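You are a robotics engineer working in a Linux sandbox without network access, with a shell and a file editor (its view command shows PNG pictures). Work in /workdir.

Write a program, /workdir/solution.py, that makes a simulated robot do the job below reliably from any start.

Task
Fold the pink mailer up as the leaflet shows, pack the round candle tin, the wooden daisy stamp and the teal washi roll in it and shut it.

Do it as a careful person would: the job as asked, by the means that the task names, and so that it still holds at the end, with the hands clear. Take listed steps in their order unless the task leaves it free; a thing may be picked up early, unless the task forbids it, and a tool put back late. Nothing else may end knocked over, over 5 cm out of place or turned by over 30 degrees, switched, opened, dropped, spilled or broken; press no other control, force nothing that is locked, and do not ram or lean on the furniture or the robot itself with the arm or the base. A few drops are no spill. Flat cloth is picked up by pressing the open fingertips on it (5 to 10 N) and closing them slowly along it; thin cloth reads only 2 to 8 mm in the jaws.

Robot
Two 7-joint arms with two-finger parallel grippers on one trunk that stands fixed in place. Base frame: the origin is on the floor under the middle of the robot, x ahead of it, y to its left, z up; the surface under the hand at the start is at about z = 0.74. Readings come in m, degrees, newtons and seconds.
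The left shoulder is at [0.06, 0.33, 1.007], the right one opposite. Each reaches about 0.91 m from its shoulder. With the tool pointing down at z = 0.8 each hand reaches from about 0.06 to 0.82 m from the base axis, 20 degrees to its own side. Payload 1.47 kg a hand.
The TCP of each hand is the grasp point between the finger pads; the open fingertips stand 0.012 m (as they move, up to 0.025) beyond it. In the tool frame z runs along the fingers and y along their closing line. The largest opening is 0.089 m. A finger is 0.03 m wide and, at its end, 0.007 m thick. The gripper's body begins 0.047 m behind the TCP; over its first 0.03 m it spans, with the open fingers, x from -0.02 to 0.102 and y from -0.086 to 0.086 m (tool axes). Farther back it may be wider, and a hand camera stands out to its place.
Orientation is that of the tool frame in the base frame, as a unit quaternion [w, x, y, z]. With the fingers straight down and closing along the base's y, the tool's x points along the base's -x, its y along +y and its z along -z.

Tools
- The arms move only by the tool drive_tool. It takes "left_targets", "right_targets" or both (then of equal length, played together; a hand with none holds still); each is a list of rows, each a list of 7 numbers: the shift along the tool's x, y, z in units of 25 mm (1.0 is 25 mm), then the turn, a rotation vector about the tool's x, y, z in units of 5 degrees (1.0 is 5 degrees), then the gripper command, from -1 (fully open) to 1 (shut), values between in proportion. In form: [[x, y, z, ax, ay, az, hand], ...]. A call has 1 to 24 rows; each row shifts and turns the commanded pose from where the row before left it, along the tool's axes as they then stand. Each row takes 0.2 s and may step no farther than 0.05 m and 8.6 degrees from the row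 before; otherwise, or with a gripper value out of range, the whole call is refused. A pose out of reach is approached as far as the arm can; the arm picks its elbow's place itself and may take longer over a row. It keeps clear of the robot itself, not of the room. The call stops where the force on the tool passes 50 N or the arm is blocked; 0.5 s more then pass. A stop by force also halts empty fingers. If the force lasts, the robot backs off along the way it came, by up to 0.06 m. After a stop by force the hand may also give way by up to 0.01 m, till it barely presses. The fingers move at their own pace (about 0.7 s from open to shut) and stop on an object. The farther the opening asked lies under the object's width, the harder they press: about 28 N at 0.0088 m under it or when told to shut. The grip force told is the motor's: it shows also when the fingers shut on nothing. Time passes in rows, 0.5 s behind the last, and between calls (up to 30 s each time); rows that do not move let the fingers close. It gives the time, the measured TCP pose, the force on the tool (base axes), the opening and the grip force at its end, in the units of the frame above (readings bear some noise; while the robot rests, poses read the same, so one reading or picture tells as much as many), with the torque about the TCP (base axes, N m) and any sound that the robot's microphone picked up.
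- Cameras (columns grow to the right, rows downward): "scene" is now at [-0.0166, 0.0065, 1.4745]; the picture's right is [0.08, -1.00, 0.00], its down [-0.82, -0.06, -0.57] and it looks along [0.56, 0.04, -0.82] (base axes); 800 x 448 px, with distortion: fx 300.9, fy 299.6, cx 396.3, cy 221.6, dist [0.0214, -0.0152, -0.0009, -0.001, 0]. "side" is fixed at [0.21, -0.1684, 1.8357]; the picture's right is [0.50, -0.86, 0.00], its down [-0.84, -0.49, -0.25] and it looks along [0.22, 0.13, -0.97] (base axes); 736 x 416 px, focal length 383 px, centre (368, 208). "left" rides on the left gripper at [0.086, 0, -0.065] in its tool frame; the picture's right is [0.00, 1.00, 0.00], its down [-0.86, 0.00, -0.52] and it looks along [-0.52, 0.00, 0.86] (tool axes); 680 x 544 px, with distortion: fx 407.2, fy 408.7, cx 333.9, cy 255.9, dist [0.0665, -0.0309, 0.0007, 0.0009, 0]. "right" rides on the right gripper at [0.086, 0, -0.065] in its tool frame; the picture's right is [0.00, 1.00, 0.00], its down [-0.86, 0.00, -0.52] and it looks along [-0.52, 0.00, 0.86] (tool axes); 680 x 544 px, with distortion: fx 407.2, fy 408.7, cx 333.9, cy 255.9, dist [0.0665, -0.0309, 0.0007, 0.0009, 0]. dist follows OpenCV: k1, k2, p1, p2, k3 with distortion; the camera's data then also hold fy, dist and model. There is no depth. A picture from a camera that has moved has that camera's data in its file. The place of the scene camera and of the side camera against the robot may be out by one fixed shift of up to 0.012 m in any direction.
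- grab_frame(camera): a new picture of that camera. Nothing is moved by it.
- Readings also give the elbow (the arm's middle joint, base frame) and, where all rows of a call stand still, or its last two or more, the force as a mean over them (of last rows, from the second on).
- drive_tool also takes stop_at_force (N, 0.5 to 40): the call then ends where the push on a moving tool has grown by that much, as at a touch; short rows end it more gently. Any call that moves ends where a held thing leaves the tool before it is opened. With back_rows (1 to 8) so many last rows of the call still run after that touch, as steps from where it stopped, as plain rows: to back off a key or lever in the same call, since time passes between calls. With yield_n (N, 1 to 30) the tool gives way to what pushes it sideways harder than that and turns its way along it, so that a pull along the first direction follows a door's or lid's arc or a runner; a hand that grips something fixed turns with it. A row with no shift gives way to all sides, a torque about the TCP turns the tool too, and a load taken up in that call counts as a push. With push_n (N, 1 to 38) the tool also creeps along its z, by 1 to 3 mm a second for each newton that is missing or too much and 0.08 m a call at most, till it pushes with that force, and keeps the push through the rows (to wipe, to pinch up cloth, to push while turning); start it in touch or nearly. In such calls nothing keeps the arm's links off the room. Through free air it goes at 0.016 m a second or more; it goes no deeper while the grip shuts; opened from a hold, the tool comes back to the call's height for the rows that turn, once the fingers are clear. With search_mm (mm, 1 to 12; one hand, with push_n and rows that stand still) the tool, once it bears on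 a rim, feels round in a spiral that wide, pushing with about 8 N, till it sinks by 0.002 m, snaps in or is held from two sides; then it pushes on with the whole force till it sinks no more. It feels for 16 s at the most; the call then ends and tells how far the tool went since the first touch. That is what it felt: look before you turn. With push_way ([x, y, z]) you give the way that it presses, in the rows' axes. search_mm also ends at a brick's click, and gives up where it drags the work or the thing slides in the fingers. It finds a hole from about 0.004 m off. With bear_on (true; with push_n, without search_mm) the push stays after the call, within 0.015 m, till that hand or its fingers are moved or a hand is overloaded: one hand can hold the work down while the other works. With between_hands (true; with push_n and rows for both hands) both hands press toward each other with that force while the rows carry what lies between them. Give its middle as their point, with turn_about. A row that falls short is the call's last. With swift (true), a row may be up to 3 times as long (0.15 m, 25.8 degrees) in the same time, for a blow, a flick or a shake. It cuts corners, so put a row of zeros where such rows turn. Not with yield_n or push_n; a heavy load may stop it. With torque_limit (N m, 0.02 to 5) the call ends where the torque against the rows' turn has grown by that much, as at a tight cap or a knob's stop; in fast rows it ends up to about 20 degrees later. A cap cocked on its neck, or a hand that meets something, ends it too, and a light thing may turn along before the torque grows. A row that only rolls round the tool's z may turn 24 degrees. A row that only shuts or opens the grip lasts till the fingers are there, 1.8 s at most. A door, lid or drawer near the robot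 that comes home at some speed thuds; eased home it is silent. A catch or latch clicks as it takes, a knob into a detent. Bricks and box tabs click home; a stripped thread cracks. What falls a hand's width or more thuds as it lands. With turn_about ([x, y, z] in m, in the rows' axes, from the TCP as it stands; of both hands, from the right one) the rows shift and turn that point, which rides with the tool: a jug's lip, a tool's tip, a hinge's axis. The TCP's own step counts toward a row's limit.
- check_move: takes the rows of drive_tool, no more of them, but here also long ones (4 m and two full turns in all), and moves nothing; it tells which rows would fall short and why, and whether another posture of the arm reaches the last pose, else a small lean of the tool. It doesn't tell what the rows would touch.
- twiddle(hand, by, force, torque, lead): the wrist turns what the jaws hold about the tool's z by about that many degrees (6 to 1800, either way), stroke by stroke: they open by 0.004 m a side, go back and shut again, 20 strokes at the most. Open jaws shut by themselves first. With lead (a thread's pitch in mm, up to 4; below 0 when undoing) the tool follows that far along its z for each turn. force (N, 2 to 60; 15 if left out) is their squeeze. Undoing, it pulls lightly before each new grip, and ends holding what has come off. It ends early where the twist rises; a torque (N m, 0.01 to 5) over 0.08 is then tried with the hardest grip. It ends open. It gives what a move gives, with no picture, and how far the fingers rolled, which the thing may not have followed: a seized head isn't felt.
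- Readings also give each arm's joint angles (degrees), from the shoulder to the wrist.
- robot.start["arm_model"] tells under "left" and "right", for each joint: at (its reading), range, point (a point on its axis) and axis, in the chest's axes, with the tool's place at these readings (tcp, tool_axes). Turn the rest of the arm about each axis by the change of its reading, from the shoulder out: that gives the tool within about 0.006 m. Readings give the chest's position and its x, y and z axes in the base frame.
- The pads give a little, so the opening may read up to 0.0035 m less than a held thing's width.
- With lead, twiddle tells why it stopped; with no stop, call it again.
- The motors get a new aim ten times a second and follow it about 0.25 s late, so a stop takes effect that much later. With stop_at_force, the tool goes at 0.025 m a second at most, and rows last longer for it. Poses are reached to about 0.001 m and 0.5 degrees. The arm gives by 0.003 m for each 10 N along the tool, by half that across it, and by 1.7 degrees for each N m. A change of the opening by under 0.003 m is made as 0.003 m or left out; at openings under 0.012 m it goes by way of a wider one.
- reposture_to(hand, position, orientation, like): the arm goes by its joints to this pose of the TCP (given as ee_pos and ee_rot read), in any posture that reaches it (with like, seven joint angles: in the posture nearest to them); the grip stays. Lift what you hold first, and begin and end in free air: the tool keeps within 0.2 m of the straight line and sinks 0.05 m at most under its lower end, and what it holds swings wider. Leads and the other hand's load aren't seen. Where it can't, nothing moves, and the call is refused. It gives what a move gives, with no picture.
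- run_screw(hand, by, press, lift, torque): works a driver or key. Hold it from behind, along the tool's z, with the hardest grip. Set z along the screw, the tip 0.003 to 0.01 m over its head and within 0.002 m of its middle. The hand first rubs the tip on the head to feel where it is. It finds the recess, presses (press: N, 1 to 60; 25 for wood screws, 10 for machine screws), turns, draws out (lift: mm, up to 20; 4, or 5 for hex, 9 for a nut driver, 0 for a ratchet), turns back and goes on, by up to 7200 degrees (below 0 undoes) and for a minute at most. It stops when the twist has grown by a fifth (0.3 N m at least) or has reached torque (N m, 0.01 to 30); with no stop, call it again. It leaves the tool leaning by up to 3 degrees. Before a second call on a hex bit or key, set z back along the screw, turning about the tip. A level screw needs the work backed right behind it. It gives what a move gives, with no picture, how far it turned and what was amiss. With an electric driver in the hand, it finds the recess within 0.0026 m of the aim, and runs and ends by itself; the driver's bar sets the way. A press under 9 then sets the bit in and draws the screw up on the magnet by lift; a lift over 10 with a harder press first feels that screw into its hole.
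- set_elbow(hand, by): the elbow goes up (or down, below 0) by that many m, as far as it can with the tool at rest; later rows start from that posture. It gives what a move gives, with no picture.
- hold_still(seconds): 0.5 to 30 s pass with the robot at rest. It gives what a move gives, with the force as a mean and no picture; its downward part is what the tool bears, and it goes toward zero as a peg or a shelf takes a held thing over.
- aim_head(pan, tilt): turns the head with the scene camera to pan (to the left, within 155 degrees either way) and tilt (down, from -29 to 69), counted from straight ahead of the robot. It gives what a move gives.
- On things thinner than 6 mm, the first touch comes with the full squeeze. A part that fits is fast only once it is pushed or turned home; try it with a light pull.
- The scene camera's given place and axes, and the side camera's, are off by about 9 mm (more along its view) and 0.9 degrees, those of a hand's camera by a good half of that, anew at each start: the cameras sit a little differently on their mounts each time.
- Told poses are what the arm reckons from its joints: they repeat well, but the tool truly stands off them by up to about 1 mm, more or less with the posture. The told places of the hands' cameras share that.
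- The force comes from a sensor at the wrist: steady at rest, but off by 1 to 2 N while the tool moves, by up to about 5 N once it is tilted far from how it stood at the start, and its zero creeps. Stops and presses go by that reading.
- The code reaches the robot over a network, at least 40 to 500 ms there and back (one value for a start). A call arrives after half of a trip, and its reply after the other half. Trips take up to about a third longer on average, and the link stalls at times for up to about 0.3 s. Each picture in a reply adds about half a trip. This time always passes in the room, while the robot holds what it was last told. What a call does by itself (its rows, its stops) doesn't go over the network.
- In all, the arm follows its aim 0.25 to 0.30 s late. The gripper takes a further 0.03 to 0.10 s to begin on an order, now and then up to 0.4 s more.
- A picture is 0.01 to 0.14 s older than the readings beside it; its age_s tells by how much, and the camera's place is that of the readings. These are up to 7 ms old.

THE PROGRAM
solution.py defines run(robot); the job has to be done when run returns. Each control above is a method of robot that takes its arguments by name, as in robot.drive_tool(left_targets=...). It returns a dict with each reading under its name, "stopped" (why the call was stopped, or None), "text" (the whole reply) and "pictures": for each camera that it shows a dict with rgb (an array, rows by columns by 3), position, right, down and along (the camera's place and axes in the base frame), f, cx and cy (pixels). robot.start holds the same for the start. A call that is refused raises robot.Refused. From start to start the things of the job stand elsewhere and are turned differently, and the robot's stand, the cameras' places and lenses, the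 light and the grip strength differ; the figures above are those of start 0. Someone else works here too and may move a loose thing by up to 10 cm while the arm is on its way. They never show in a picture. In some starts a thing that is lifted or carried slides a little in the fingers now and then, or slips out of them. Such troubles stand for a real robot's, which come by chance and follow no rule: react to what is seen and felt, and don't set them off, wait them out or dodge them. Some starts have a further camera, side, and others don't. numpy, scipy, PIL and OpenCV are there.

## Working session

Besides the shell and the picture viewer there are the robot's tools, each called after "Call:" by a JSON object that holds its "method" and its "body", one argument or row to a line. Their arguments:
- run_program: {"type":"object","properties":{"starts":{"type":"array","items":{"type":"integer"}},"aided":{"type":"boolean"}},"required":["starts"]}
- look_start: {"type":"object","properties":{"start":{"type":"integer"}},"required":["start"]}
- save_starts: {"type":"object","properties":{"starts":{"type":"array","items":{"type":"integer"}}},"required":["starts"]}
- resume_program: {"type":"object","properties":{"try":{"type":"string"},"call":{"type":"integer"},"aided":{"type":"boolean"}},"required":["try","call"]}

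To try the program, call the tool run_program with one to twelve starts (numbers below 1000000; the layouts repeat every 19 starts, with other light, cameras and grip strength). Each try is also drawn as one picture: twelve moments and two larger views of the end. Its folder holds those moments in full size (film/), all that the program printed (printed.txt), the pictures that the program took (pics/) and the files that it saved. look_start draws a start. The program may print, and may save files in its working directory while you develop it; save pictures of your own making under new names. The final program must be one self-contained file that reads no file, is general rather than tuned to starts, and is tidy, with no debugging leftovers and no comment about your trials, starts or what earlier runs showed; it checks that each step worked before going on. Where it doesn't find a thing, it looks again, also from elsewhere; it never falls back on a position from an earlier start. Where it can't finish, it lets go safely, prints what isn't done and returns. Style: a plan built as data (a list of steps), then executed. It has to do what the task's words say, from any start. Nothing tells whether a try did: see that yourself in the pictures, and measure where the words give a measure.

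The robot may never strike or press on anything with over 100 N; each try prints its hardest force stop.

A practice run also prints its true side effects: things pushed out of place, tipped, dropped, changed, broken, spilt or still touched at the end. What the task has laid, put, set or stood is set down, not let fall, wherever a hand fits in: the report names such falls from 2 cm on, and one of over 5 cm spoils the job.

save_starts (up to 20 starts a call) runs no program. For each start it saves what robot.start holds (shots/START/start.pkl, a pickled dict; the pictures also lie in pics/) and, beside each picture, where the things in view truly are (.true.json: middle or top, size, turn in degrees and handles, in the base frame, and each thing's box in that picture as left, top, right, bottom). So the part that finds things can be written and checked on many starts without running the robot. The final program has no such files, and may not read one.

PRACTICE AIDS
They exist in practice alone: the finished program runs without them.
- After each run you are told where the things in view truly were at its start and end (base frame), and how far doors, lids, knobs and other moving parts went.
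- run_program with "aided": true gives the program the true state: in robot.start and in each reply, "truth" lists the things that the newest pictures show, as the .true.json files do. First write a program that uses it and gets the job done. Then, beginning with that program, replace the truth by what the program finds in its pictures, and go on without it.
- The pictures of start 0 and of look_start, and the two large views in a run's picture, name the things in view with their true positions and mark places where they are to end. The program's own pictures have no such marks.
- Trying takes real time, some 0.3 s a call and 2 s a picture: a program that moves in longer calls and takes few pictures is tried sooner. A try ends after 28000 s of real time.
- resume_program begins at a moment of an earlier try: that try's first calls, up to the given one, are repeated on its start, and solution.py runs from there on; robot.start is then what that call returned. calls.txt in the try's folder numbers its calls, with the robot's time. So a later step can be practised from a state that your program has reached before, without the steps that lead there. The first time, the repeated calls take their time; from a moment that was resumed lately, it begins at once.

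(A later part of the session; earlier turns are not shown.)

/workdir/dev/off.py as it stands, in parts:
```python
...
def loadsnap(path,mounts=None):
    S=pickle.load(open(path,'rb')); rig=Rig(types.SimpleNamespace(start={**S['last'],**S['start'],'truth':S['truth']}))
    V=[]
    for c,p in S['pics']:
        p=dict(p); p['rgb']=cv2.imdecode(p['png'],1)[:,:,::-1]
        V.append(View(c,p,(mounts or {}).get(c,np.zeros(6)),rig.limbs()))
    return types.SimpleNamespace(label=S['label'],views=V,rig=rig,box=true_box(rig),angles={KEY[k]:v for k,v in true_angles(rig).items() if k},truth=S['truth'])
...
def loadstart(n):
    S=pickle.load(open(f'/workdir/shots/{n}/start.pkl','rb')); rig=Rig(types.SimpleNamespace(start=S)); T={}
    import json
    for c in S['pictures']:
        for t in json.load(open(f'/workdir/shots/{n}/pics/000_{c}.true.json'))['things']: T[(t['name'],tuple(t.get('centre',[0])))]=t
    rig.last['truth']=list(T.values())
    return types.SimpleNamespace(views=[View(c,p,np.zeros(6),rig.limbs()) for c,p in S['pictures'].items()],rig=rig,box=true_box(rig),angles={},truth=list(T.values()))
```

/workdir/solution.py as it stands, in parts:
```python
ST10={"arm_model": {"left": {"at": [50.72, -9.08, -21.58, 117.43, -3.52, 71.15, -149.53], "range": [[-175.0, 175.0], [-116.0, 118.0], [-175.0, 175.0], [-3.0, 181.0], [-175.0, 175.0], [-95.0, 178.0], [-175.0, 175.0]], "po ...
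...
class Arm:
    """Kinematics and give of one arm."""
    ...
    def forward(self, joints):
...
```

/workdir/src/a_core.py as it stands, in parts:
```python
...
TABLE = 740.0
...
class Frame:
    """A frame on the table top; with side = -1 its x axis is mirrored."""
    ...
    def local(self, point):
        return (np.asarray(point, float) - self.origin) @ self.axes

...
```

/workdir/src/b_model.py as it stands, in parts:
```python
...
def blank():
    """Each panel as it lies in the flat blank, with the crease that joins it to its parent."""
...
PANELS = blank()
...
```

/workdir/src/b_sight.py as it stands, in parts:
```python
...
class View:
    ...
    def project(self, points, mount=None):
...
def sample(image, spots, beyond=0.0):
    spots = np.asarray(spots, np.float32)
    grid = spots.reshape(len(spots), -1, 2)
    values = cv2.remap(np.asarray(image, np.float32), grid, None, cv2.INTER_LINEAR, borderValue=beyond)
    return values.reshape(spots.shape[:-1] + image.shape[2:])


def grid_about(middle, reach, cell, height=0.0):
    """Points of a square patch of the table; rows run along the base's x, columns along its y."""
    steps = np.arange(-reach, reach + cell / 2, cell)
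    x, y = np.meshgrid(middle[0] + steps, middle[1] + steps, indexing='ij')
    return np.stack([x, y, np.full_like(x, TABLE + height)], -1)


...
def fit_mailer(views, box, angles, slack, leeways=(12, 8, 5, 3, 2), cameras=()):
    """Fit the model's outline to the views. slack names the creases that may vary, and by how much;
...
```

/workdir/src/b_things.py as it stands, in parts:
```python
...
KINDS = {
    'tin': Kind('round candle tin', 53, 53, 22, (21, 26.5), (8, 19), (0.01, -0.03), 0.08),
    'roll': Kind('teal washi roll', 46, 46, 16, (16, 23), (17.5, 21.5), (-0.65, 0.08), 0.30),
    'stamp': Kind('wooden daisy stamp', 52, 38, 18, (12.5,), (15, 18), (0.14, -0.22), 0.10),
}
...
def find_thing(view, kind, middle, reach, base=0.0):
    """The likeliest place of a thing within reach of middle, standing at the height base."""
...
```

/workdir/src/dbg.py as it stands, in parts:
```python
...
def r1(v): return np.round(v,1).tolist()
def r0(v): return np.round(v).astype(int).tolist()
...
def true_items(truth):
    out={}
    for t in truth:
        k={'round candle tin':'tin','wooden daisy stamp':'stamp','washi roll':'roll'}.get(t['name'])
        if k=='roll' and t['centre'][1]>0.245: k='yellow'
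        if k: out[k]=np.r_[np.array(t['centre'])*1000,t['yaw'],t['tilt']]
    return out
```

```bash
cd /workdir; cat >> src/b_things.py <<'E'


def front_edge(views):
    """A frame on the table's front edge: x along it to the robot's right, y into the table."""
    x, y = np.meshgrid(np.arange(200.0, 640), np.arange(-400.0, 401, 10), indexing='ij')
    rise = np.zeros(x[6:].shape)
    for view in views:
        spots = view.project(np.stack([x, y, np.full_like(x, TABLE)], -1))
        light, seen = sample(view.light, spots), sample(view.hidden, spots, 1.0) == 0
        grey = np.hypot(sample(view.red, spots), sample(view.blue, spots)) < 0.12
        rise += np.clip(light[6:] - light[:-6], 0, 1.5) * (grey[6:] & seen[6:] & seen[:-6])
    best = 0.0, None
    for skew in np.arange(-12, 12.1, 0.25):
        shifts = np.round(y[0] * np.tan(np.radians(skew))).astype(int)
        total = sum(np.roll(column, shift) for column, shift in zip(rise.T, shifts))
        total = np.convolve(total, np.ones(5) / 5, 'same')
        if total.max() > max(best[0], 10.0):
            best = total.max(), Frame(x[total.argmax() + 3, 0], 0.0, skew - 90)
    return best[1]


def clutter(view, desk, known):
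    """Points behind the table's edge where the view shows neither bare table nor a place that 'known' marks."""
    cell = 4.0
    points = grid_about((600, 0), 800, cell)[75:326]
    spots = view.project(points)
    light = sample(view.light, spots)
    smooth = cv2.medianBlur(np.uint8(np.clip(light * 80 - 200, 0, 255)), 9) / 80 + 2.5
    tinted = np.hypot(sample(view.red, spots), sample(view.blue, spots)) > 0.16
    odd = (abs(light - smooth) > 0.13) | tinted | (sample(view.hidden, spots, 1.0) > 0)
    odd &= ~known(points) & (desk.local(points)[..., 1] > 20)
    _, labels, stats, _ = cv2.connectedComponentsWithStats(np.uint8(odd))
    odd &= (stats[:, cv2.CC_STAT_AREA] * cell ** 2 > 250)[labels]
    return points[odd]
E
cat >> src/b_model.py <<'E'


def distance_table():
    """On a 2 mm grid about the flat blank, how far each point lies outside it (below 0: inside)."""
    card = np.zeros((601, 601), np.uint8)
    for panel in PANELS.values():
        cv2.fillPoly(card, [np.round(np.array(panel.outline)[:, ::-1] / 2 + 300).astype(np.int32)], 1)
    return 2 * (cv2.distanceTransform(1 - card, cv2.DIST_L2, 5) - cv2.distanceTransform(card, cv2.DIST_L2, 5))


DISTANCES = distance_table()


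def off_blank(points):
    """How far points, given in the mailer's frame, lie outside the flat blank."""
    cells = np.clip(np.round(points[..., :2] / 2 + 300).astype(int), 0, 600)
    return DISTANCES[cells[..., 0], cells[..., 1]]
E
cat > dev/t6.py <<'E'
exec(open('/workdir/dev/off.py').read())
L=[]
for n in (2,9,16):
    S=[loadsnap(f) for f in sorted(glob.glob(f'runs/069_start{n}/snap*.pkl'))]; T=S[0].box
    V=[S[0].views[2]]+[v for s in S[1:] for v in s.views]
    f=fit_mailer(V,T,{},{},(20,14,8,5,3,2,2),('left','right','scene'))
    t=time.time(); desk=front_edge(V[1:]); print(n,desk.x,desk.yaw,[(d.x,d.yaw) for d in [front_edge([v]) for v in V] if d],round(time.time()-t,1))
    TI=true_items(sum((s.truth for s in S),[])); th={k:find_thing(V[0],K,np.array([550,0,0.]),600) for k,K in KINDS.items()}
    print({k:(r0(t.p[:2]-TI[k][:2]),round(t.score,2)) for k,t in th.items()})
    for v in V[1:]:
        th2={k:find_thing(v,K,th[k].p,60) for k,K in KINDS.items()}; print('   ',v.name,{k:(r0(t.p[:2]-TI[k][:2]),round(t.score,2)) for k,t in th2.items() if t.score>.4})
    def known(P):
        m=off_blank(f.box.local(P))<12
        for t in th.values(): m|=np.linalg.norm(P[...,:2]-t.p[:2],axis=-1)<55
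        return m
    C=clutter(V[0],desk,known); print(len(C))
    g=grid_about((600,0),800,3.0)[100:434]; im=sample(V[0].rgb,V[0].project(g))[:,:,::-1].astype(np.uint8).copy()
    ij=np.round((C[:,:2]-g[0,0,:2])/3).astype(int).clip(0,[333,533]); im[ij[:,0],ij[:,1]]=(255,0,0); L.append(im[::-1,::-1])
cv2.imwrite('v/a.png',np.hstack(L))
E
rm -f v/a.png; python dev/t6.py
```

```text
2 461.0 -90.0 [(np.float64(445.0), np.float64(-90.5)), (np.float64(460.0), np.float64(-90.5)), (np.float64(461.0), np.float64(-90.0)), (np.float64(460.0), np.float64(-90.25)), (np.float64(461.0), np.float64(-90.0)), (np.float64(461.0), np.float64(-90.25)), (np.float64(461.0), np.float64(-90.0))] 0.5
{'tin': ([-4, 2], 0.68), 'roll': ([-3, 3], 0.48), 'stamp': ([3, -6], 0.92)}
    left {}
    right {'roll': ([0, 0], 0.87)}
    left {'tin': ([-4, 2], 0.46), 'roll': ([-1, 3], 0.8)}
    right {'roll': ([0, 1], 0.91)}
    left {'tin': ([-4, 4], 0.42), 'roll': ([-1, 4], 0.7)}
    right {'roll': ([0, 1], 0.86), 'stamp': ([2, -6], 0.88)}
21408
9 312.0 -89.5 [(np.float64(299.0), np.float64(-89.75)), (np.float64(312.0), np.float64(-89.5)), (np.float64(311.0), np.float64(-89.75)), (np.float64(312.0), np.float64(-89.5)), (np.float64(311.0), np.float64(-89.75)), (np.float64(311.0), np.float64(-89.75)), (np.float64(312.0), np.float64(-89.5))] 0.6
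{'tin': ([-2, -3], 0.69), 'roll': ([-2, 0], 0.49), 'stamp': ([-2, -2], 0.88)}
    left {'tin': ([1, 0], 0.67)}
    right {'tin': ([1, -1], 0.64), 'roll': ([1, 0], 0.9)}
    left {'roll': ([1, 2], 0.78)}
    right {'tin': ([2, 0], 0.61), 'roll': ([2, 0], 0.65)}
    left {'tin': ([1, 0], 0.61), 'roll': ([1, 1], 0.72)}
    right {'tin': ([2, -1], 0.65), 'stamp': ([-3, -3], 0.89)}
25842
16 311.0 -90.25 [(np.float64(299.0), np.float64(-90.0)), (np.float64(311.0), np.float64(-90.25)), (np.float64(310.0), np.float64(-90.0)), (np.float64(312.0), np.float64(-90.25)), (np.float64(310.0), np.float64(-90.25)), (np.float64(313.0), np.float64(-90.0)), (np.float64(310.0), np.float64(-90.0))] 0.5
{'tin': ([-2, -3], 0.6), 'roll': ([-3, 0], 0.58), 'stamp': ([-1, -2], 0.91)}
    left {'stamp': ([1, -2], 0.77)}
    right {'tin': ([-1, 1], 0.61), 'roll': ([-2, 1], 0.89)}
    left {'roll': ([-1, 1], 0.86), 'stamp': ([1, -2], 0.8)}
    right {'tin': ([0, 1], 0.73), 'stamp': ([0, -2], 0.88)}
    left {'roll': ([-1, 2], 0.78)}
    right {'tin': ([-1, 1], 0.75), 'stamp': ([0, -3], 0.89)}
26294
```

View /workdir/v/a.png

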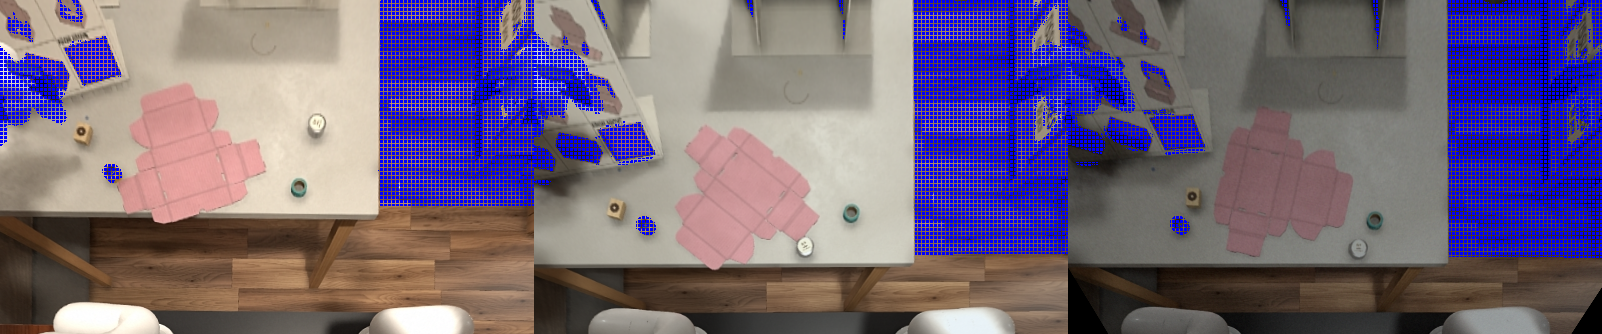

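```bash
cd /workdir; cat > dev/t7.py <<'E'
exec(open('/workdir/dev/off.py').read())
ref=None
for n in [10]+list(range(19)):
    S=loadstart(n); P={t['name']:complex(*t['centre'][:2])*1000 for t in S.truth if t['name'].startswith('pink mailer') and 'centre' in t}
    sz=[t['size'] for t in S.truth if t['name'].startswith('pink mailer') and 'size' in t]
    if ref is None: ref={k:(p-complex(S.box.x,S.box.y))/np.exp(1j*np.radians(S.box.yaw)) for k,p in P.items()}; print({k[12:]:r1([v.real,v.imag]) for k,v in ref.items()}); continue
    K=[k for k in P if k in ref]; A=np.array([[ref[k],1] for k in K]); b=np.array([P[k] for k in K]); x=np.linalg.lstsq(A,b,rcond=None)[0]
    print(n,len(K),f'scale {abs(x[0]):.4f} yaw {np.degrees(np.angle(x[0])):.2f} ({S.box.yaw}) c {x[1].real:.1f} {x[1].imag:.1f} rms {np.abs(A@x-b).std():.2f}',sz)
E
python dev/t7.py
```

```text
{'': [-0.0, 0.0], 'left outer wall': [-128.0, -1.0], 'left wall top': [-160.0, -1.0], 'left front ear': [-120.0, -85.0], 'left inner wall': [-192.0, -1.0], 'right inner wall': [191.0, 1.0], 'left back ear': [-120.0, 83.0], 'right wall top': [160.0, -0.0], 'right front ear': [120.0, -84.0], 'front wall': [-0.0, -85.0], 'right outer wall': [127.0, -0.0]}
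0 10 scale 1.0004 yaw -116.89 (-117.0) c 527.9 31.6 rms 0.21 [[0.196, 0.113, 0.003], [0.152, 0.086]]
1 10 scale 0.9994 yaw -101.34 (-101.0) c 515.4 96.5 rms 0.22 [[0.196, 0.113, 0.003], [0.152, 0.086]]
2 10 scale 1.0002 yaw -72.62 (-72.0) c 568.1 226.3 rms 0.19 [[0.196, 0.113, 0.003], [0.152, 0.086]]
3 9 scale 1.0006 yaw -80.48 (-80.0) c 574.7 61.7 rms 0.28 [[0.196, 0.113, 0.003], [0.152, 0.086]]
4 5 scale 1.0007 yaw 150.32 (151.0) c 634.7 99.9 rms 0.05 [[0.196, 0.113, 0.003], [0.152, 0.086]]
5 11 scale 0.9999 yaw -88.15 (-88.0) c 602.2 93.1 rms 0.30 [[0.196, 0.113, 0.003], [0.152, 0.086]]
6 10 scale 0.9991 yaw -112.23 (-112.0) c 487.9 71.5 rms 0.24 [[0.196, 0.113, 0.003], [0.152, 0.086]]
7 8 scale 1.0002 yaw -75.73 (-76.0) c 521.5 106.7 rms 0.26 [[0.196, 0.113, 0.003], [0.152, 0.086]]
8 10 scale 1.0004 yaw -80.86 (-81.0) c 456.4 71.9 rms 0.27 [[0.196, 0.113, 0.003], [0.152, 0.086]]
9 6 scale 1.0008 yaw 50.75 (51.0) c 548.9 147.4 rms 0.17 [[0.196, 0.113, 0.003], [0.152, 0.086]]
10 11 scale 1.0000 yaw -90.00 (-90.0) c 484.0 -14.0 rms 0.00 [[0.196, 0.113, 0.003], [0.152, 0.086]]
11 11 scale 1.0005 yaw -77.40 (-77.0) c 482.9 -113.1 rms 0.28 [[0.196, 0.113, 0.003], [0.152, 0.086]]
12 6 scale 0.9993 yaw -132.93 (-133.0) c 523.5 16.8 rms 0.12 [[0.196, 0.113, 0.003], [0.152, 0.086]]
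13 8 scale 1.0007 yaw -90.67 (-90.0) c 463.4 -61.9 rms 0.21 [[0.196, 0.113, 0.003], [0.152, 0.086]]
14 9 scale 0.9996 yaw -123.93 (-124.0) c 481.5 -44.6 rms 0.27 [[0.196, 0.113, 0.003], [0.152, 0.086]]
15 11 scale 0.9998 yaw -86.69 (-87.0) c 546.3 125.7 rms 0.21 [[0.196, 0.113, 0.003], [0.152, 0.086]]
16 6 scale 1.0011 yaw 167.13 (167.0) c 554.0 227.8 rms 0.22 [[0.196, 0.113, 0.003], [0.152, 0.086]]
17 9 scale 0.9991 yaw -119.39 (-119.0) c 530.6 36.5 rms 0.20 [[0.196, 0.113, 0.003], [0.152, 0.086]]
18 10 scale 1.0002 yaw -116.55 (-116.0) c 597.3 -46.7 rms 0.23 [[0.196, 0.113, 0.003], [0.152, 0.086]]
```

```bash
cd /workdir; awk '/^@guarded/{p=1} p' runs/068_start10/solution.py; cat runs/068_start10/printed.txt | cut -c1-220; for r in 065 061 058 054; do echo "== $r"; awk '/^@guarded/{p=1} p' runs/${r}_start10/solution.py;  cut -c1-170 runs/${r}_start10/printed.txt; done
```

```text
@guarded
def run(robot):
    job=Job(Count(robot,0)); rig=job.rig
    for s in HAND: rig.unwind(s,aside(job,s))
    frame=job.box
    for gap,f,spot in ((84,4,(0,20)),(84,10,(0,20)),(84,4,(0,68))):
        job.look(); frame=job.box; job.seen={}
        w=frame.way((*spot,CARD),0,(0,0),gap)
        rig.travel({1:shifted(w,20*UP)}); rig.move(1,shifted(w,4*UP),step=8); rig.settle(1)
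        d=-rig.give(1)@(f*UP)
        rig.move(1,shifted(w,d),step=3); show(job,'on')
        w2=shifted(w,d+[25,0,0]); rig.move(1,w2,step=6); show(job,'moved')
        rig.move(1,*(Way(w2.p,turn(UP,a)@w2.R,gap) for a in span(0,-12,3))); show(job,'turned')
        rig.move(1,*(Way(w2.p,turn(UP,a)@w2.R,gap) for a in span(-12,0,3)),shifted(w,d),step=6); show(job,'back')
        rig.ease(1); rig.travel({1:aside(job,1)})
    job.look(); frame=job.box; job.seen={}
    ws={s:frame.mirrored(s).way((110,0,CARD),0,(0,0),0) for s in HAND}
    rig.travel({s:shifted(w,20*UP) for s,w in ws.items()})
    d={s:-rig.give(s)@(5*UP) for s in HAND}
    rig.drive({s:[shifted(w,4*UP),shifted(w,d[s])] for s,w in ws.items()},step=4); show(job,'two')
    def at(x,a): return {s:shifted(Frame(frame.x+x,frame.y,frame.yaw+a,s).way((110,0,CARD)),d[s]) for s in HAND}
    for seq in ([(x,0) for x in span(0,30,6)],[(30,a) for a in span(0,-14,2)],[(30,a) for a in span(-14,0,2)]):
        rig.drive({s:[at(*p)[s] for p in seq] for s in HAND}); show(job,seq[-1])
#6 on |  | ([0, 0, 1], 0.0, 0) R[1, 19, 2][1, -1, 4]
#7 moved |  | ([0, 15, 1], 0.0, 0) R[0, 43, 2][-1, -1, 3]
#8 turned |  | ([0, 16, 1], 0.0, 0) R[1, 44, 2][0, 0, 4]
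#9 back |  | ([1, 1, 2], 1.0, 0) R[1, 20, 2][0, 2, 3]
#16 on |  | ([0, 0, 1], 0.0, 0) R[1, 19, 2][2, -1, 10]
#17 moved |  | ([-2, 18, 2], 0.0, 0) R[-1, 42, 2][0, -4, 10]
   >> stopped in row 5 (right hand): the held thing left the tool; the commanded pose is now the measured onetime: 39.4
#19 turned |  | ([-2, 19, 1], 0.0, 0) R[1, 45, 2][1, 0, 10]
#20 back |  | ([-1, 4, 1], 0.0, 0) R[1, 23, 2][1, 3, 8]
#27 on |  | ([0, -1, 1], 0.0, 0) R[1, 67, 2][1, 0, 4]
#28 moved |  | ([-1, 17, 1], 0.0, 0) R[0, 91, 2][0, -2, 5]
#29 turned |  | ([-2, 18, 1], 0.0, 0) R[2, 93, 2][0, 0, 4]
#30 back |  | ([2, 3, 1], 0.0, 0) R[0, 69, 2][1, 2, 4]
#36 two |  | ([0, 0, 1], 0.0, 0) L[-111, -1, 3][-2, -1, 5] R[111, -2, 2][0, -3, 6]
#37 (np.float64(30.0), 0) |  | ([1, 26, 1], 0.0, 0) L[-110, 28, 3][0, -4, 8] R[111, 28, 2][0, -3, 7]
#38 (30, np.float64(-14.0)) |  | ([0, 27, 1], -11.0, 0) L[-108, 55, 3][-1, -4, 8] R[108, 5, 2][1, 1, 5]
#39 (30, np.float64(0.0)) |  | ([0, 28, 1], -1.0, 0) L[-111, 32, 3][0, 2, 5] R[111, 28, 3][1, -4, 7]
== 065
@guarded
def run(robot):
    job=Job(Count(robot,248)); rig=job.rig; rig.aim[1]=rig.aim[1]._replace(gap=0); rig.aim[-1]=rig.aim[-1]._replace(gap=0)
    side=1; frame=job.box.mirrored(1)
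    def at(tilt, angle, lean, gap, reach=20.0):
        point = LID_HINGE + lid_axes(tilt) @ [0, LID_LENGTH, 0] + lid_axes(tilt + angle) @ [30, reach, -CARD / 2]
        way = frame.way(point, 0, (0, -lean), gap, on=(0, -max(gap, CARD) / 2, 0))
        return swung(frame, way, point, lid_axes(lean)[:, 2], -18)
    rig.move(1,at(-70,110,40,0),step=10); show(job,'folded')
    rig.dwell(3)
    rig.move(side, *(at(-70 + 36 * u, 110 - 58 * u, 40 - 22 * u, 0) for u in span(0, 1, 0.15)), step=10)
    rig.nudge(side, 0, 30)
    rig.nudge(side, -45 * rig.aim[side].R[:, 2]); show(job, 'off')
    overfold_tuck(job,1)
    rig.travel({1:aside(job,1)},240); rig.ease(-1); rig.travel({-1:aside(job,-1)},240); job.look(); show(job,'free')
#249 folded | F=91 B=89 eRF=90 oL=90 oR=90 tL=92 iL=87 iR=87 lid=-70 wR=99 tuck=111 | ([0, 0, 1], 0.0, 0) L[-16, -11, 7][-1, -2, 28] R[31, 146, 111][-2, 1, 3]
#253 off | B=91 tR=92 tuck=55 |  L[-16, -11, 8][0, -2, 28]
#256 (-35, 48) | lid=-37 |  L[-16, -11, 8][-1, -3, 30]
#257 (-25, 55) | lid=-27 tuck=57 |  L[-16, -11, 8][-1, -3, 30]
#258 (-15, 63) | lid=-17 tuck=63 |  L[-16, -11, 8][0, -2, 30]
#259 (-8, 80) | lid=-9 tuck=78 |  L[-16, -11, 8][0, -3, 30]
#260 (-15, 100) | lid=-16 tuck=96 |  L[-16, -11, 8][0, -1, 26]
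#261 (-35, 120) | lid=-36 tuck=116 |  L[-16, -11, 8][-1, -3, 30] R[25, 84, 159][-1, 1, 2]
#262 (-48, 130) | lid=-50 |  L[-16, -11, 8][-1, -3, 30] R[25, 106, 149][0, 3, 7]
#263 (-60, 143) | lid=-64 |  L[-16, -11, 8][-1, -3, 30] R[25, 124, 135][-1, 9, 11]
#264 (-70, 158) | lid=-76 | ([0, -1, 1], -1.0, 0) L[-16, -12, 7][0, -3, 29] R[26, 138, 121][-1, 17, 17]
#265 off | lid=-37 tuck=68 |  L[-16, -12, 7][1, -2, 27]
#271 free | wL=89 | ([0, 0, 1], 0.0, 0)
== 061
@guarded
def run(robot):
    job=Job(Count(robot,166)); rig=job.rig; rig.aim[1]=rig.aim[1]._replace(gap=0); rig.aim[-1]=rig.aim[-1]._replace(gap=0)
    side_wall(job,-1)
    rig.travel({-1:aside(job,-1)}); let_go(job,1); job.look(); show(job,'free')
up [88.8, 5.9, 5.2] [121.0, 0.6, 83.6] [0.4, -0.4, 0.3]
34 [90.3, 99.1, 49.8] [83.7, 0.2, 17.5] [-0.1, -1.9, 1.9]
30 30 [90.3, 99.0, 56.9] [85.7, 0.2, 13.7] [0.0, -1.3, 1.8]
27 28 [90.2, 98.9, 59.3] [86.6, -0.4, 13.7] [0.0, -1.1, 0.5]
24 25 [89.0, 96.5, 64.2] [88.2, -0.4, 14.2] [-1.6, -2.0, -2.1]
   >> stopped in row 1 (left hand): the held thing left the tool; the commanded pose is now the measured onetime: 376.4
21 22 [89.3, 85.0, 78.5] [89.3, -0.2, 18.7] [2.0, -1.5, 1.8]
18 19 [88.9, 82.4, 84.5] [90.5, -0.1, 20.6] [1.5, -1.5, 0.4]
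15 17 [89.0, 77.3, 92.3] [92.3, -0.3, 22.7] [-0.3, -1.4, -0.8]
   >> heard: click, click
   >> stopped in row 1 (left hand): the held thing left the tool; the commanded pose is now the measured onetime: 381.6
   >> heard: click, click
12 11 [89.6, 80.5, 98.7] [94.6, -0.2, 25.7] [0.9, -1.5, 0.4]
9.7 [89.7, 80.9, 99.5] [94.7, -0.6, 26.5] [0.7, -1.5, 0.5]
#180  | F=90 B=89 eLF=90 eRF=90 eLB=90 oL=90 oR=90 tL=81 iL=100 iR=87 | ([0, 0, 2], 0.0, 0) L[-95, -1, 26][-1, -1, 0] R[36, -1, 8][0, 0, 0]
open [89.6, 81.0, 98.2] [95.2, -0.3, 26.6] [1.0, -1.3, 0.4]
#184 pressed | tL=92 iL=88 |  L[-95, 0, 61][2, -2, 27] R[36, -1, 8][0, 0, 0]
#185 done |  | ([-1, 0, 1], 0.0, 0) L[-95, -1, 82][-1, -1, 0] R[36, -1, 8][0, 0, 0]
#190 free | tR=92 | ([0, 0, 1], 0.0, 0)
== 058
@guarded
def run(robot):
    job=Job(Count(robot,128)); rig=job.rig; rig.aim[1]=rig.aim[1]._replace(gap=0); rig.aim[-1]=rig.aim[-1]._replace(gap=0)
    rig.travel({1:aside(job,1)}); let_go(job,-1); job.look(); show(job,'free')
    hold(job,1,(35,0),0,(22,0),(0,0,28)); show(job,'held')
    ear(job,-1,-1); ear(job,-1,1)
    side_wall(job,-1)
    rig.travel({-1:aside(job,-1)}); let_go(job,1); job.look(); show(job,'free')
#133 free | eLF=-40 eLB=-36 eRB=90 oR=90 tR=92 iR=87 | ([0, 0, 1], 0.0, 0)
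#137 held | F=88 B=88 eRF=90 lid=-34 |  R[36, -1, 7][0, -1, 28]
#140 e over | eLF=166 |  L[-65, -39, 26][-1, 0, -1] R[36, -1, 7][0, -1, 28]
#142 back | eLF=85 |  L[-166, -45, 68][0, -1, 0] R[36, -1, 7][0, -1, 27]
   LIMIT left [172, -27, -138, 140, 22, -14, -88]
#144 e over | eLB=169 |  L[-65, 41, 27][0, -2, 1] R[36, -1, 7][1, -1, 27]
#146 back | eLB=90 |  L[-166, 46, 68][0, 0, 1] R[36, -1, 7][0, -1, 27]
   prise [218.0, 0.0, 0.8] 0.7 [7.8, -1.4, 0.7]
#151 prised | oL=2 tL=5 iL=5 |  L[-232, 1, 14][-6, 0, 0] R[36, -1, 7][0, -1, 27]
top [0.9, -0.7, -0.6] [201.2, -1.5, 53.6] [0.1, -0.1, -0.2]
set [0.9, -0.7, -0.6] [237.8, 0.1, 7.8] [-0.3, 0.1, -0.3]
#155 rolled | tL=-1 |  L[-116, 0, 75][1, 1, -1] R[36, -1, 7][0, -1, 27]
#156 160 |  |  L[-94, 1, 57][2, 1, 0] R[36, -1, 7][0, -1, 28]
#157 162 |  |  L[-97, 0, 57][1, 1, -1] R[36, -1, 7][0, -1, 28]
#158 175 |  |  L[-97, 0, 52][2, 1, 0] R[36, -1, 7][0, -1, 28]
#159 190 |  |  L[-96, 1, 48][2, 1, 0] R[36, -1, 7][0, -1, 28]
#160 205 |  |  L[-99, 0, 45][1, 1, 0] R[36, -1, 7][0, -1, 28]
#161 215 |  |  L[-100, 0, 42][1, 0, -1] R[36, -1, 7][0, -1, 28]
#162 (102, 35, 22) 30.0 |  |  L[-87, -1, 41][1, 0, 0] R[36, -1, 7][0, -1, 27]
#163 (101, 31, 12) 30.0 |  |  L[-86, -2, 34][0, 0, 0] R[36, -1, 7][0, -1, 28]
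#164 (100, 24, 0) 30.0 |  |  L[-85, -1, 24][0, -1, 0] R[36, -1, 7][0, 0, 27]
#165 14.1 |  |  L[-92, -1, 24][0, -1, 0] R[36, -1, 7][0, -1, 28]
#166 3.2 | eLF=90 |  L[-94, -1, 24][0, -1, 2] R[36, -1, 7][0, -1, 28]
#167 open | eLF=85 |  L[-95, -1, 23][0, -1, 0] R[36, -1, 7][0, -1, 28]
#170 pressed | F=90 eLF=83 |  L[-100, -3, 50][0, 2, 6] R[36, -1, 7][1, -1, 27]
#171 done |  |  L[-94, -1, 82][0, -1, 0] R[36, -1, 7][0, -1, 27]
#176 free | iL=-1 | 
== 054
@guarded
def run(robot):
    job=Job(Count(robot,12)); rig=job.rig; job.look()
    front_wall(job,1); job.look(); show(job,'F')
    crease_back(job,1,Frame(480,-30,-90)); job.box=Frame(479,-31,-90)
    back_wall(job,1); job.look(); show(job,'B')
#22 over | F=160 eLF=-73 eRF=-73 | ([0, 7, 1], 2.0, 0) L[-7, 16, 10][0, 0, 26] R[55, -11, 22][2, -14, 14]
#27 over |  |  L[-7, 16, 10][0, 1, 26] R[54, -6, 22][1, -9, 18]
#29 front | F=92 eLF=-40 eRF=-40 |  L[-7, 16, 10][0, 0, 27] R[56, -104, 44][0, 0, 0]
#34 F |  | ([0, 0, 1], 0.0, 0)
#41 pinched 3.2 | F=90 | ([0, 0, 2], 0.0, 0) L[-55, 76, 10][1, 0, 22] R[55, -57, 30][0, -1, 0]
#42 up | B=49 oL=4 | ([1, 21, 45], 1.0, 50) L[-55, 76, 10][2, 1, 22] R[55, 6, 106][-2, -1, -3]
#48 placed | B=18 oL=1 | ([3, 31, 2], -2.0, 0) R[54, -29, 31][0, 0, 0]
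#55 held | F=87 | ([0, -4, 1], -1.0, 0) L[29, -15, 7][-1, 1, 28]
#59 B100 | B=96 | ([0, -1, 1], 0.0, 0) L[29, -11, 7][-1, 1, 29] R[41, 64, 47][1, 3, 2]
   NEAR 13 [0, 0]
#64 Bover | B=153 eLB=-49 eRB=-49 lid=-62 |  L[29, -11, 7][-2, 1, 29] R[36, 25, 19][4, 3, 20]
   NEAR 12 [0, 0]
   NEAR 12 [0, 0]
   NEAR 11 [0, 0]
#71 Bover | B=157 eLB=-65 eRB=-65 lid=-68 |  L[29, -11, 7][-2, 1, 28] R[35, 23, 16][2, 2, 25]
#74 released | B=93 eRB=-36 lid=-34 |  L[29, -11, 7][-2, 1, 29] R[72, 86, 49][0, 0, 0]
#81 B | eLB=-36 | ([0, 0, 1], 0.0, 0)
```

```bash
cd /workdir; for r in 060 062 063 064 067; do echo "== $r"; awk '/^@guarded/{p=1} p' runs/${r}_start10/solution.py;  cut -c1-150 runs/${r}_start10/printed.txt | grep -v NEAR | head -40; done; cat > dev/t8.py <<'E'
exec(open('/workdir/dev/off.py').read())
for h in ('left','right'):
    A=Arm(ST10,h); p,R,P,X=A.forward(np.array([30,15,0,100,0,70,20.])); print(r1((P-p)@R)[4:],r1(P[1]))
    print([ (q4,round(np.linalg.norm(A.forward(np.array([30,15,0,q4,0,70,20.]))[2][5]-P[1]))) for q4 in (-3,5,15,25,35,50)])
E
python dev/t8.py
```

```text
== 060
@guarded
def run(robot):
    job=Job(Count(robot,166)); rig=job.rig; rig.aim[1]=rig.aim[1]._replace(gap=0); rig.aim[-1]=rig.aim[-1]._replace(gap=0)
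    side_wall(job,-1)
    rig.travel({-1:aside(job,-1)}); let_go(job,1); job.look(); show(job,'free')
up [88.7, 6.4, 5.6] [120.3, -0.3, 83.9] [0.3, 0.5, 0.4]
(15, 42, 42) 60 [90.4, 9.8, 8.3] [110.8, 0.1, 87.1] [1.1, -0.1, -0.6]
(30, 42, 42) 60 [90.4, 17.2, 13.1] [100.1, 0.3, 83.3] [1.4, 0.6, 0.9]
(45, 41, 42) 60 [90.4, 31.9, 13.3] [89.9, 0.0, 75.5] [1.2, -0.5, 1.0]
(60, 40, 42) 60 [90.4, 44.9, 13.1] [83.6, 0.3, 66.8] [-0.4, 0.6, 2.3]
(70, 40, 40) 56 [90.4, 54.3, 12.1] [79.5, -0.0, 62.7] [1.1, 0.6, 1.2]
(80, 39, 38) 56 [90.4, 64.3, 11.5] [77.4, -0.2, 56.2] [-0.5, -0.4, 1.9]
(90, 38, 35) 54 [88.8, 76.0, 11.3] [78.4, -0.1, 50.2] [-0.5, 0.3, 1.8]
(100, 37, 32) 51 [89.6, 84.7, 10.8] [78.9, -0.1, 45.1] [-0.4, 0.4, 1.8]
(110, 36, 28) 48 [89.5, 94.1, 9.4] [79.7, -0.6, 41.8] [-0.0, 0.2, 1.3]
(120, 34, 24) 42 [89.9, 98.7, 11.9] [80.7, -0.5, 40.1] [0.3, -0.3, 2.3]
(130, 32, 20) 36 [90.0, 99.2, 22.4] [83.6, -0.7, 37.9] [-0.8, -0.6, 3.1]
(140, 29, 15) 29 [90.0, 99.0, 36.0] [85.8, -0.9, 36.6] [-0.4, -0.0, 1.5]
(150, 26, 10) 21 [90.0, 98.6, 51.8] [89.4, -1.2, 36.5] [0.6, -2.5, -1.9]
(160, 23, 5) 18 [89.9, 98.6, 57.2] [91.2, -0.9, 38.4] [-0.2, -1.9, -1.3]
(170, 20, 2) 17 [89.0, 97.9, 62.4] [92.8, -1.2, 38.9] [-2.4, -0.0, -3.8]
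16.4 [89.0, 97.8, 62.5] [93.0, -1.1, 39.1] [-3.3, -0.7, -6.1]
#184  | F=90 B=89 eLF=90 eLB=89 oL=89 oR=90 tL=98 iL=62 lid=-35 | ([-1, 0, 2], 0.0, 0) L[-93, -1, 39][3, -1, -6] R[36, -1, 7][1, -2, 28]
open [88.6, 95.2, 52.7] [92.2, -1.3, 40.1] [-1.1, -1.1, 1.9]
#188 pressed | eLF=87 oL=51 tL=74 iL=44 | ([-1, 0, 1], 0.0, 0) L[-95, -1, 60][1, -1, 27] R[36, -1, 7][1, -1, 27]
#189 done | tL=61 iL=35 |  L[-95, -2, 81][-1, -2, 0] R[36, -1, 7][1, -2, 28]
#194 free | tL=57 tR=92 iL=34 iR=87 | ([0, 0, 1], 0.0, 0)
== 062
@guarded
def run(robot):
    job=Job(Count(robot,190)); rig=job.rig; rig.aim[1]=rig.aim[1]._replace(gap=0); rig.aim[-1]=rig.aim[-1]._replace(gap=0)
    hold(job,-1,(35,-5),0,(22,0),(0,0,28)); show(job,'held')
    wing(job,1); qs(rig)
    rig.travel({1:aside(job,1)},220); let_go(job,-1); job.look(); show(job,'free')
#194 held | F=90 B=89 eLF=90 eRF=90 eLB=90 oL=90 tL=92 iL=87 iR=87 lid=-35 | ([0, 0, 1], 0.0, 0) L[-36, -7, 8][0, -1, 29]
#196 behind |  |  L[-36, -7, 8][1, -1, 29] R[124, 124, 87][0, 0, 0]
#197 0 | tR=92 lid=-32 wR=2 |  L[-36, -7, 8][0, -1, 28] R[123, 106, 100][0, 0, -1]
#198 15 | lid=-23 wR=6 |  L[-36, -7, 8][1, 0, 28] R[127, 92, 111][1, 1, -1]
#199 30 | B=91 lid=-13 wR=10 |  L[-36, -7, 8][0, -1, 29] R[126, 78, 117][0, 2, -1]
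#200 45 | lid=-6 |  L[-36, -7, 8][1, 0, 28] R[124, 71, 120][1, 1, -1]
#201 60 | lid=1 wR=7 |  L[-36, -7, 8][0, -1, 30] R[116, 65, 125][1, 1, 0]
#202 75 | lid=5 |  L[-36, -7, 8][0, -1, 29] R[105, 62, 128][1, 1, 0]
#203 90 | wR=3 |  L[-36, -7, 8][0, -1, 30] R[93, 62, 130][1, 0, 0]
#204 105 | lid=-0 |  L[-36, -7, 8][0, -1, 30] R[85, 70, 130][0, 0, 0]
#205 120 | lid=-4 tuck=2 | ([0, 0, 2], 0.0, 0) L[-36, -6, 8][0, 0, 29] R[81, 80, 128][6, 0, 0]
#206 135 |  | ([-3, 6, 1], 5.0, 0) L[-39, -4, 8][-3, 2, 28] R[76, 95, 128][13, 2, 11]
#207 150 | lid=-8 tuck=5 | ([-6, 10, 1], 7.0, 0) L[-41, -3, 8][-5, 4, 28] R[73, 111, 128][20, 4, 23]
#208 162 | lid=-15 tuck=12 | ([-7, 12, 1], 9.0, 0) L[-42, -3, 8][-7, 3, 28] R[73, 126, 123][26, 10, 33]
TROUBLE a move fell short: stopped in row 3 (left hand): the force on the tool passed its limit at 50 N (the readings are from after the stop); the co
== 063
@guarded
def run(robot):
    job=Job(Count(robot,190)); rig=job.rig; rig.aim[1]=rig.aim[1]._replace(gap=0); rig.aim[-1]=rig.aim[-1]._replace(gap=0)
    hold(job,-1,(25,0),0,(15,0),(0,0,28)); show(job,'held')
    wing(job,1); qs(rig)
    rig.travel({1:aside(job,1)},220); let_go(job,-1); job.look(); show(job,'free')
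#194 held | F=90 B=89 eRF=90 oL=90 oR=90 tL=92 tR=92 iL=87 iR=87 lid=-35 | ([0, 0, 1], 0.0, 0) L[-26, -1, 6][0, 0, 29]
#196 behind | lid=-32 wR=2 |  L[-26, -1, 6][0, 0, 30] R[122, 106, 101][0, 0, 0]
#197 (5, -20) | lid=-21 wR=6 |  L[-26, -1, 6][0, 0, 30] R[124, 91, 113][0, 1, 0]
#198 (10, -5) | B=91 lid=-7 wR=8 |  L[-26, -1, 6][0, 0, 29] R[125, 72, 120][0, 2, -1]
#199 (15, 5) | lid=2 wR=15 |  L[-26, -1, 6][0, 0, 28] R[125, 57, 122][0, 3, -1]
#200 (30, 8) | wR=33 |  L[-26, -1, 6][0, 0, 29] R[125, 44, 121][1, 2, 1]
#201 (45, 8) | wR=47 |  L[-26, -1, 6][0, 0, 29] R[122, 33, 118][0, 2, 0]
#202 (60, 8) | wR=62 |  L[-26, -1, 6][0, 1, 29] R[115, 24, 118][1, 1, 0]
#203 (75, 6) | lid=0 wR=74 |  L[-26, -1, 6][0, 0, 30] R[106, 18, 118][2, 0, 1]
#204 (90, 0) | lid=-4 wR=92 |  L[-26, -1, 6][0, 1, 28] R[93, 20, 122][2, 0, -1]
#205 (105, -10) | lid=-12 wR=102 |  L[-26, -1, 6][0, 0, 29] R[88, 30, 127][2, 0, -1]
#206 (115, -25) | B=90 lid=-22 wR=114 |  L[-26, -1, 6][0, 1, 29] R[82, 48, 132][2, -1, -1]
#207 (120, -40) | lid=-33 wR=124 |  L[-26, -1, 6][0, 0, 29] R[77, 68, 131][2, -2, 0]
#208 (120, -55) | B=87 lid=-43 wR=128 |  L[-26, -1, 6][0, 0, 29] R[76, 87, 125][1, -2, 0]
#209 (125, -70) | lid=-52 wR=143 |  L[-26, -1, 6][0, 1, 29] R[72, 103, 113][1, -3, 1]
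#210 (135, -76) | lid=-56 wR=162 |  L[-26, -1, 6][0, 0, 29] R[66, 110, 104][2, -1, 2]
#211 (150, -76) | lid=-60 wR=172 |  L[-26, -1, 6][0, 1, 28] R[56, 112, 97][0, -1, 3]
#212 (162, -76) | lid=-66 |  L[-26, -1, 6][0, 0, 29] R[54, 114, 89][2, -1, 3]
#213 (175, -76) | lid=-71 |  L[-26, -1, 6][0, 0, 29] R[50, 115, 83][1, 0, 3]
#214 more | lid=-75 |  L[-26, -1, 6][0, 1, 28] R[50, 117, 77][1, -1, 2]
#215 back | B=89 lid=-39 wR=99 |  L[-26, -1, 6][0, 0, 29] R[130, 71, 125][0, 0, 0]
   q [66, 27, -29, 123, 51, 31, 87] [50, 19, -50, 119, 59, 66, -32]
#220 free |  | 
== 064
@guarded
def run(robot):
    job=Job(Count(robot,220)); rig=job.rig; rig.aim[1]=rig.aim[1]._replace(gap=0); rig.aim[-1]=rig.aim[-1]._replace(gap=0)
    hold(job,1,(12,0),270,(0,0),(0,0,28),220); show(job,'held'); qs(rig)
    wing(job,-1); qs(rig)
    rig.travel({-1:aside(job,-1)},240); rig.ease(1); rig.travel({1:aside(job,1)},240); job.look(); show(job,'free')
    hold(job,-1,(15,-10),270,(8,-20),(0,0,28),220); show(job,'held'); qs(rig)
    tuck(job,1)
    rig.travel({1:aside(job,1)},240); rig.ease(-1); rig.travel({-1:aside(job,-1)},240); job.look(); show(job,'free')
#225 held | F=90 B=89 eRF=90 oL=90 oR=90 tL=92 tR=92 iL=87 iR=87 lid=-38 wR=99 | ([0, 0, 1], 0.0, 0) R[14, -2, 2][1, 0, 28]
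   q [70, -12, -49, 127, -10, 61, 116] [63, 26, -28, 123, 22, 35, -160]
#227 behind | lid=-32 |  L[-122, 106, 100][0, 0, 1] R[14, -2, 2][1, 0, 28]
#228 75 | B=91 lid=-2 wL=74 |  L[-106, 18, 119][-1, 1, 1] R[14, -2, 2][1, -1, 28]
#229 120 | B=88 lid=-48 wL=123 |  L[-77, 87, 124][-2, -2, 2] R[14, -2, 2][1, -1, 28]
#230 150 | lid=-61 wL=172 |  L[-57, 112, 97][-1, -1, 3] R[14, -2, 2][1, 0, 28]
#231 back | lid=-27 wL=89 |  L[-129, 71, 126][1, 0, 1] R[14, -2, 2][1, -1, 28]
   q [49, 19, -41, 117, 59, 62, -26] [63, 26, -28, 123, 22, 35, -160]
#237 free |  | 
#242 held |  |  L[-16, -11, 7][0, 0, 28]
   q [71, 24, -26, 136, 13, 2, -144] [42, -12, -31, 130, -6, 60, 105]
#244 fork |  |  L[-16, -11, 7][0, 0, 28] R[30, 150, 161][0, 0, 0]
#245 pinched 2.7 | B=90 lid=-10 tuck=9 |  L[-16, -11, 7][-1, 0, 28]
#246 0.33 | B=88 lid=-26 tuck=38 |  L[-16, -11, 7][0, 1, 28]
#247 0.66 | lid=-44 tuck=69 |  L[-16, -11, 7][0, 0, 28] R[29, 130, 153][-2, -1, 2]
#248 1 | lid=-63 tuck=101 |  L[-16, -11, 7][-2, -1, 29] R[29, 147, 120][0, 0, 3]
#249 (-68, 103, 32, 6) | lid=-59 tuck=92 |  L[-16, -11, 7][-1, 0, 28] R[30, 147, 120][-1, 2, 4]
#250 (-68, 103, 28, 12) | tuck=86 |  L[-16, -11, 7][-1, 0, 28] R[31, 144, 118][0, 2, 3]
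#251 (-68, 103, 22, 20) | lid=-57 tuck=79 |  L[-16, -11, 7][0, 0, 28] R[31, 140, 116][0, 2, 3]
#252 (-68, 105, 14, 30) | lid=-53 tuck=66 |  L[-16, -11, 7][0, 0, 27] R[30, 133, 115][1, 1, 2]
#253 (-70, 110, 5, 42) | tuck=55 |  L[-16, -11, 7][0, 0, 27] R[30, 127, 113][1, 0, 0]
#254 (-72, 125, 0, 50, 22) | tuck=61 |  L[-16, -11, 7][0, 0, 27] R[31, 121, 111][0, 3, 4]
#255 (-74, 140, 0, 50, 24) | B=91 lid=-58 tuck=64 |  L[-16, -11, 7][-1, 0, 27] R[30, 121, 108][-1, 7, 7]
#256 (-76, 155, 0, 50, 26) | lid=-61 tuck=68 | ([0, -1, 1], -1.0, 0) L[-16, -12, 7][-2, -2, 28] R[33, 122, 103][1, 12, 9]
#257 (-78, 170, 0, 50, 28) | lid=-64 tuck=73 | ([0, -2, 1], -1.0, 0) L[-16, -12, 7][-2, -3, 29] R[34, 124, 97][0, 17, 11]
#258 (-80, 175, 0, 50, 28) | lid=-69 tuck=76 | ([0, -5, 1], -2.0, 0) L[-16, -14, 7][-3, -6, 31] R[36, 124, 89][3, 16, 9]
#260 off | lid=-31 tuck=41 |  L[-16, -14, 7][-2, -6, 31]
#266 free |  | ([0, 0, 1], 0.0, 0)
== 067
@guarded
def run(robot):
    job=Job(Count(robot,271)); rig=job.rig; rig.aim[1]=rig.aim[1]._replace(gap=0); rig.aim[-1]=rig.aim[-1]._replace(gap=0)
    print(rig.arm[1].low, rig.arm[1].high)
    shut(job,1)
    rig.travel({1:aside(job,1)},240); rig.ease(-1); rig.travel({-1:aside(job,-1)},240); rig.dwell(10); job.look(); show(job,'free')
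[-175. -116. -175.   -3. -175.  -95. -175.] [175. 118. 175. 181. 175. 178. 175.]
#275 held | F=91 B=91 oL=90 tL=92 tR=92 iL=88 lid=-36 wL=89 wR=99 tuck=68 | ([0, 0, 2], 0.0, 0) L[-107, -2, 56][0, -1, 23]
#277 fork | iR=87 tuck=73 | ([0, 1, 1], 0.0, 0) L[-107, -2, 56][-1, -2, 25] R[1, 109, 129][-1, 0, 1]
#278 15 | lid=12 tuck=68 | ([0, 0, 2], 0.0, 0) L[-107, -2, 56][-1, -2, 24] R[1, -5, 144][0, 1, 0]
#279 55 | eRF=90 lid=52 | ([0, 0, 1], 0.0, 0) L[-107, -2, 56][-1, -2, 25] R[0, -53, 111][0, 1, 2]
   >> stopped in row 9 (right hand): the held thing left the tool; the commanded pose is now the measured onetime: 599.3
#281 62 | lid=59 tuck=111 | ([0, 2, 1], 0.0, 0) L[-107, -1, 57][0, 0, 5] R[1, -25, 92][2, -1, 3]
#282 (69, 72, 112, 24) | lid=66 tuck=108 | ([0, 3, 1], 0.0, 0) L[-107, -1, 57][0, 0, 4] R[0, -28, 81][0, 0, 2]
#283 (74, 72, 108, 22) | lid=72 tuck=105 |  L[-107, -1, 57][0, 1, 4] R[0, -30, 74][1, -1, 3]
#284 (78, 72, 102, 20) | lid=75 tuck=102 | ([0, 4, 1], 0.0, 0) L[-107, -1, 57][0, 0, 5] R[0, -32, 70][0, 1, 3]
#285 (78, 72, 90, 18) |  | ([0, 3, 1], 0.0, 0) L[-107, -2, 57][0, 0, 4] R[0, -34, 70][0, 1, 2]
#286 (78, 74, 75, 14) |  | ([1, 2, 1], -1.0, 0) L[-107, -2, 57][0, 0, 4] R[0, -37, 73][0, 1, 0]
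#287 let | lid=76 | ([2, -2, 2], -3.0, 0) L[-107, -2, 57][0, 0, 4] R[0, -52, 77][1, 1, 1]
#288 84 | lid=81 tuck=98 | ([3, -3, 2], -4.0, 0) L[-107, -2, 57][0, 0, 4] R[0, -57, 71][1, 2, 2]
#289 88 | lid=86 tuck=94 | ([3, -3, 1], -4.0, 0) L[-107, -2, 57][0, 0, 4] R[0, -57, 64][0, 1, 3]
#290 91 | lid=89 tuck=91 |  L[-107, -2, 57][0, 0, 4] R[0, -58, 60][1, 2, 3]
#291 94 | lid=91 tuck=88 |  L[-107, -2, 57][0, 0, 4] R[0, -57, 57][1, 1, 6]
#292 97 |  |  L[-107, -2, 57][0, 0, 4] R[0, -54, 55][3, 3, 10]
#293 off |  |  L[-107, -2, 57][0, 0, 4] R[0, -60, 83][0, 0, 0]
#294 off |  |  L[-107, -2, 57][0, 0, 4] R[1, -61, 143][0, 0, 0]
#300 free | oR=90 | ([0, 0, 1], 0.0, 0)
[[-71.4, -26.0, -246.8], [-71.4, -26.0, -246.8], [0.0, -0.1, -149.8]] [60.0, 329.9, 1006.9]
[(-3, 632), (5, 641), (15, 647), (25, 649), (35, 645), (50, 631)]
[[-71.3, 26.0, -246.8], [-71.3, 26.0, -246.8], [0.1, -0.1, -149.8]] [60.0, -330.1, 1006.9]
[(-3, 632), (5, 641), (15, 647), (25, 649), (35, 645), (50, 631)]
```

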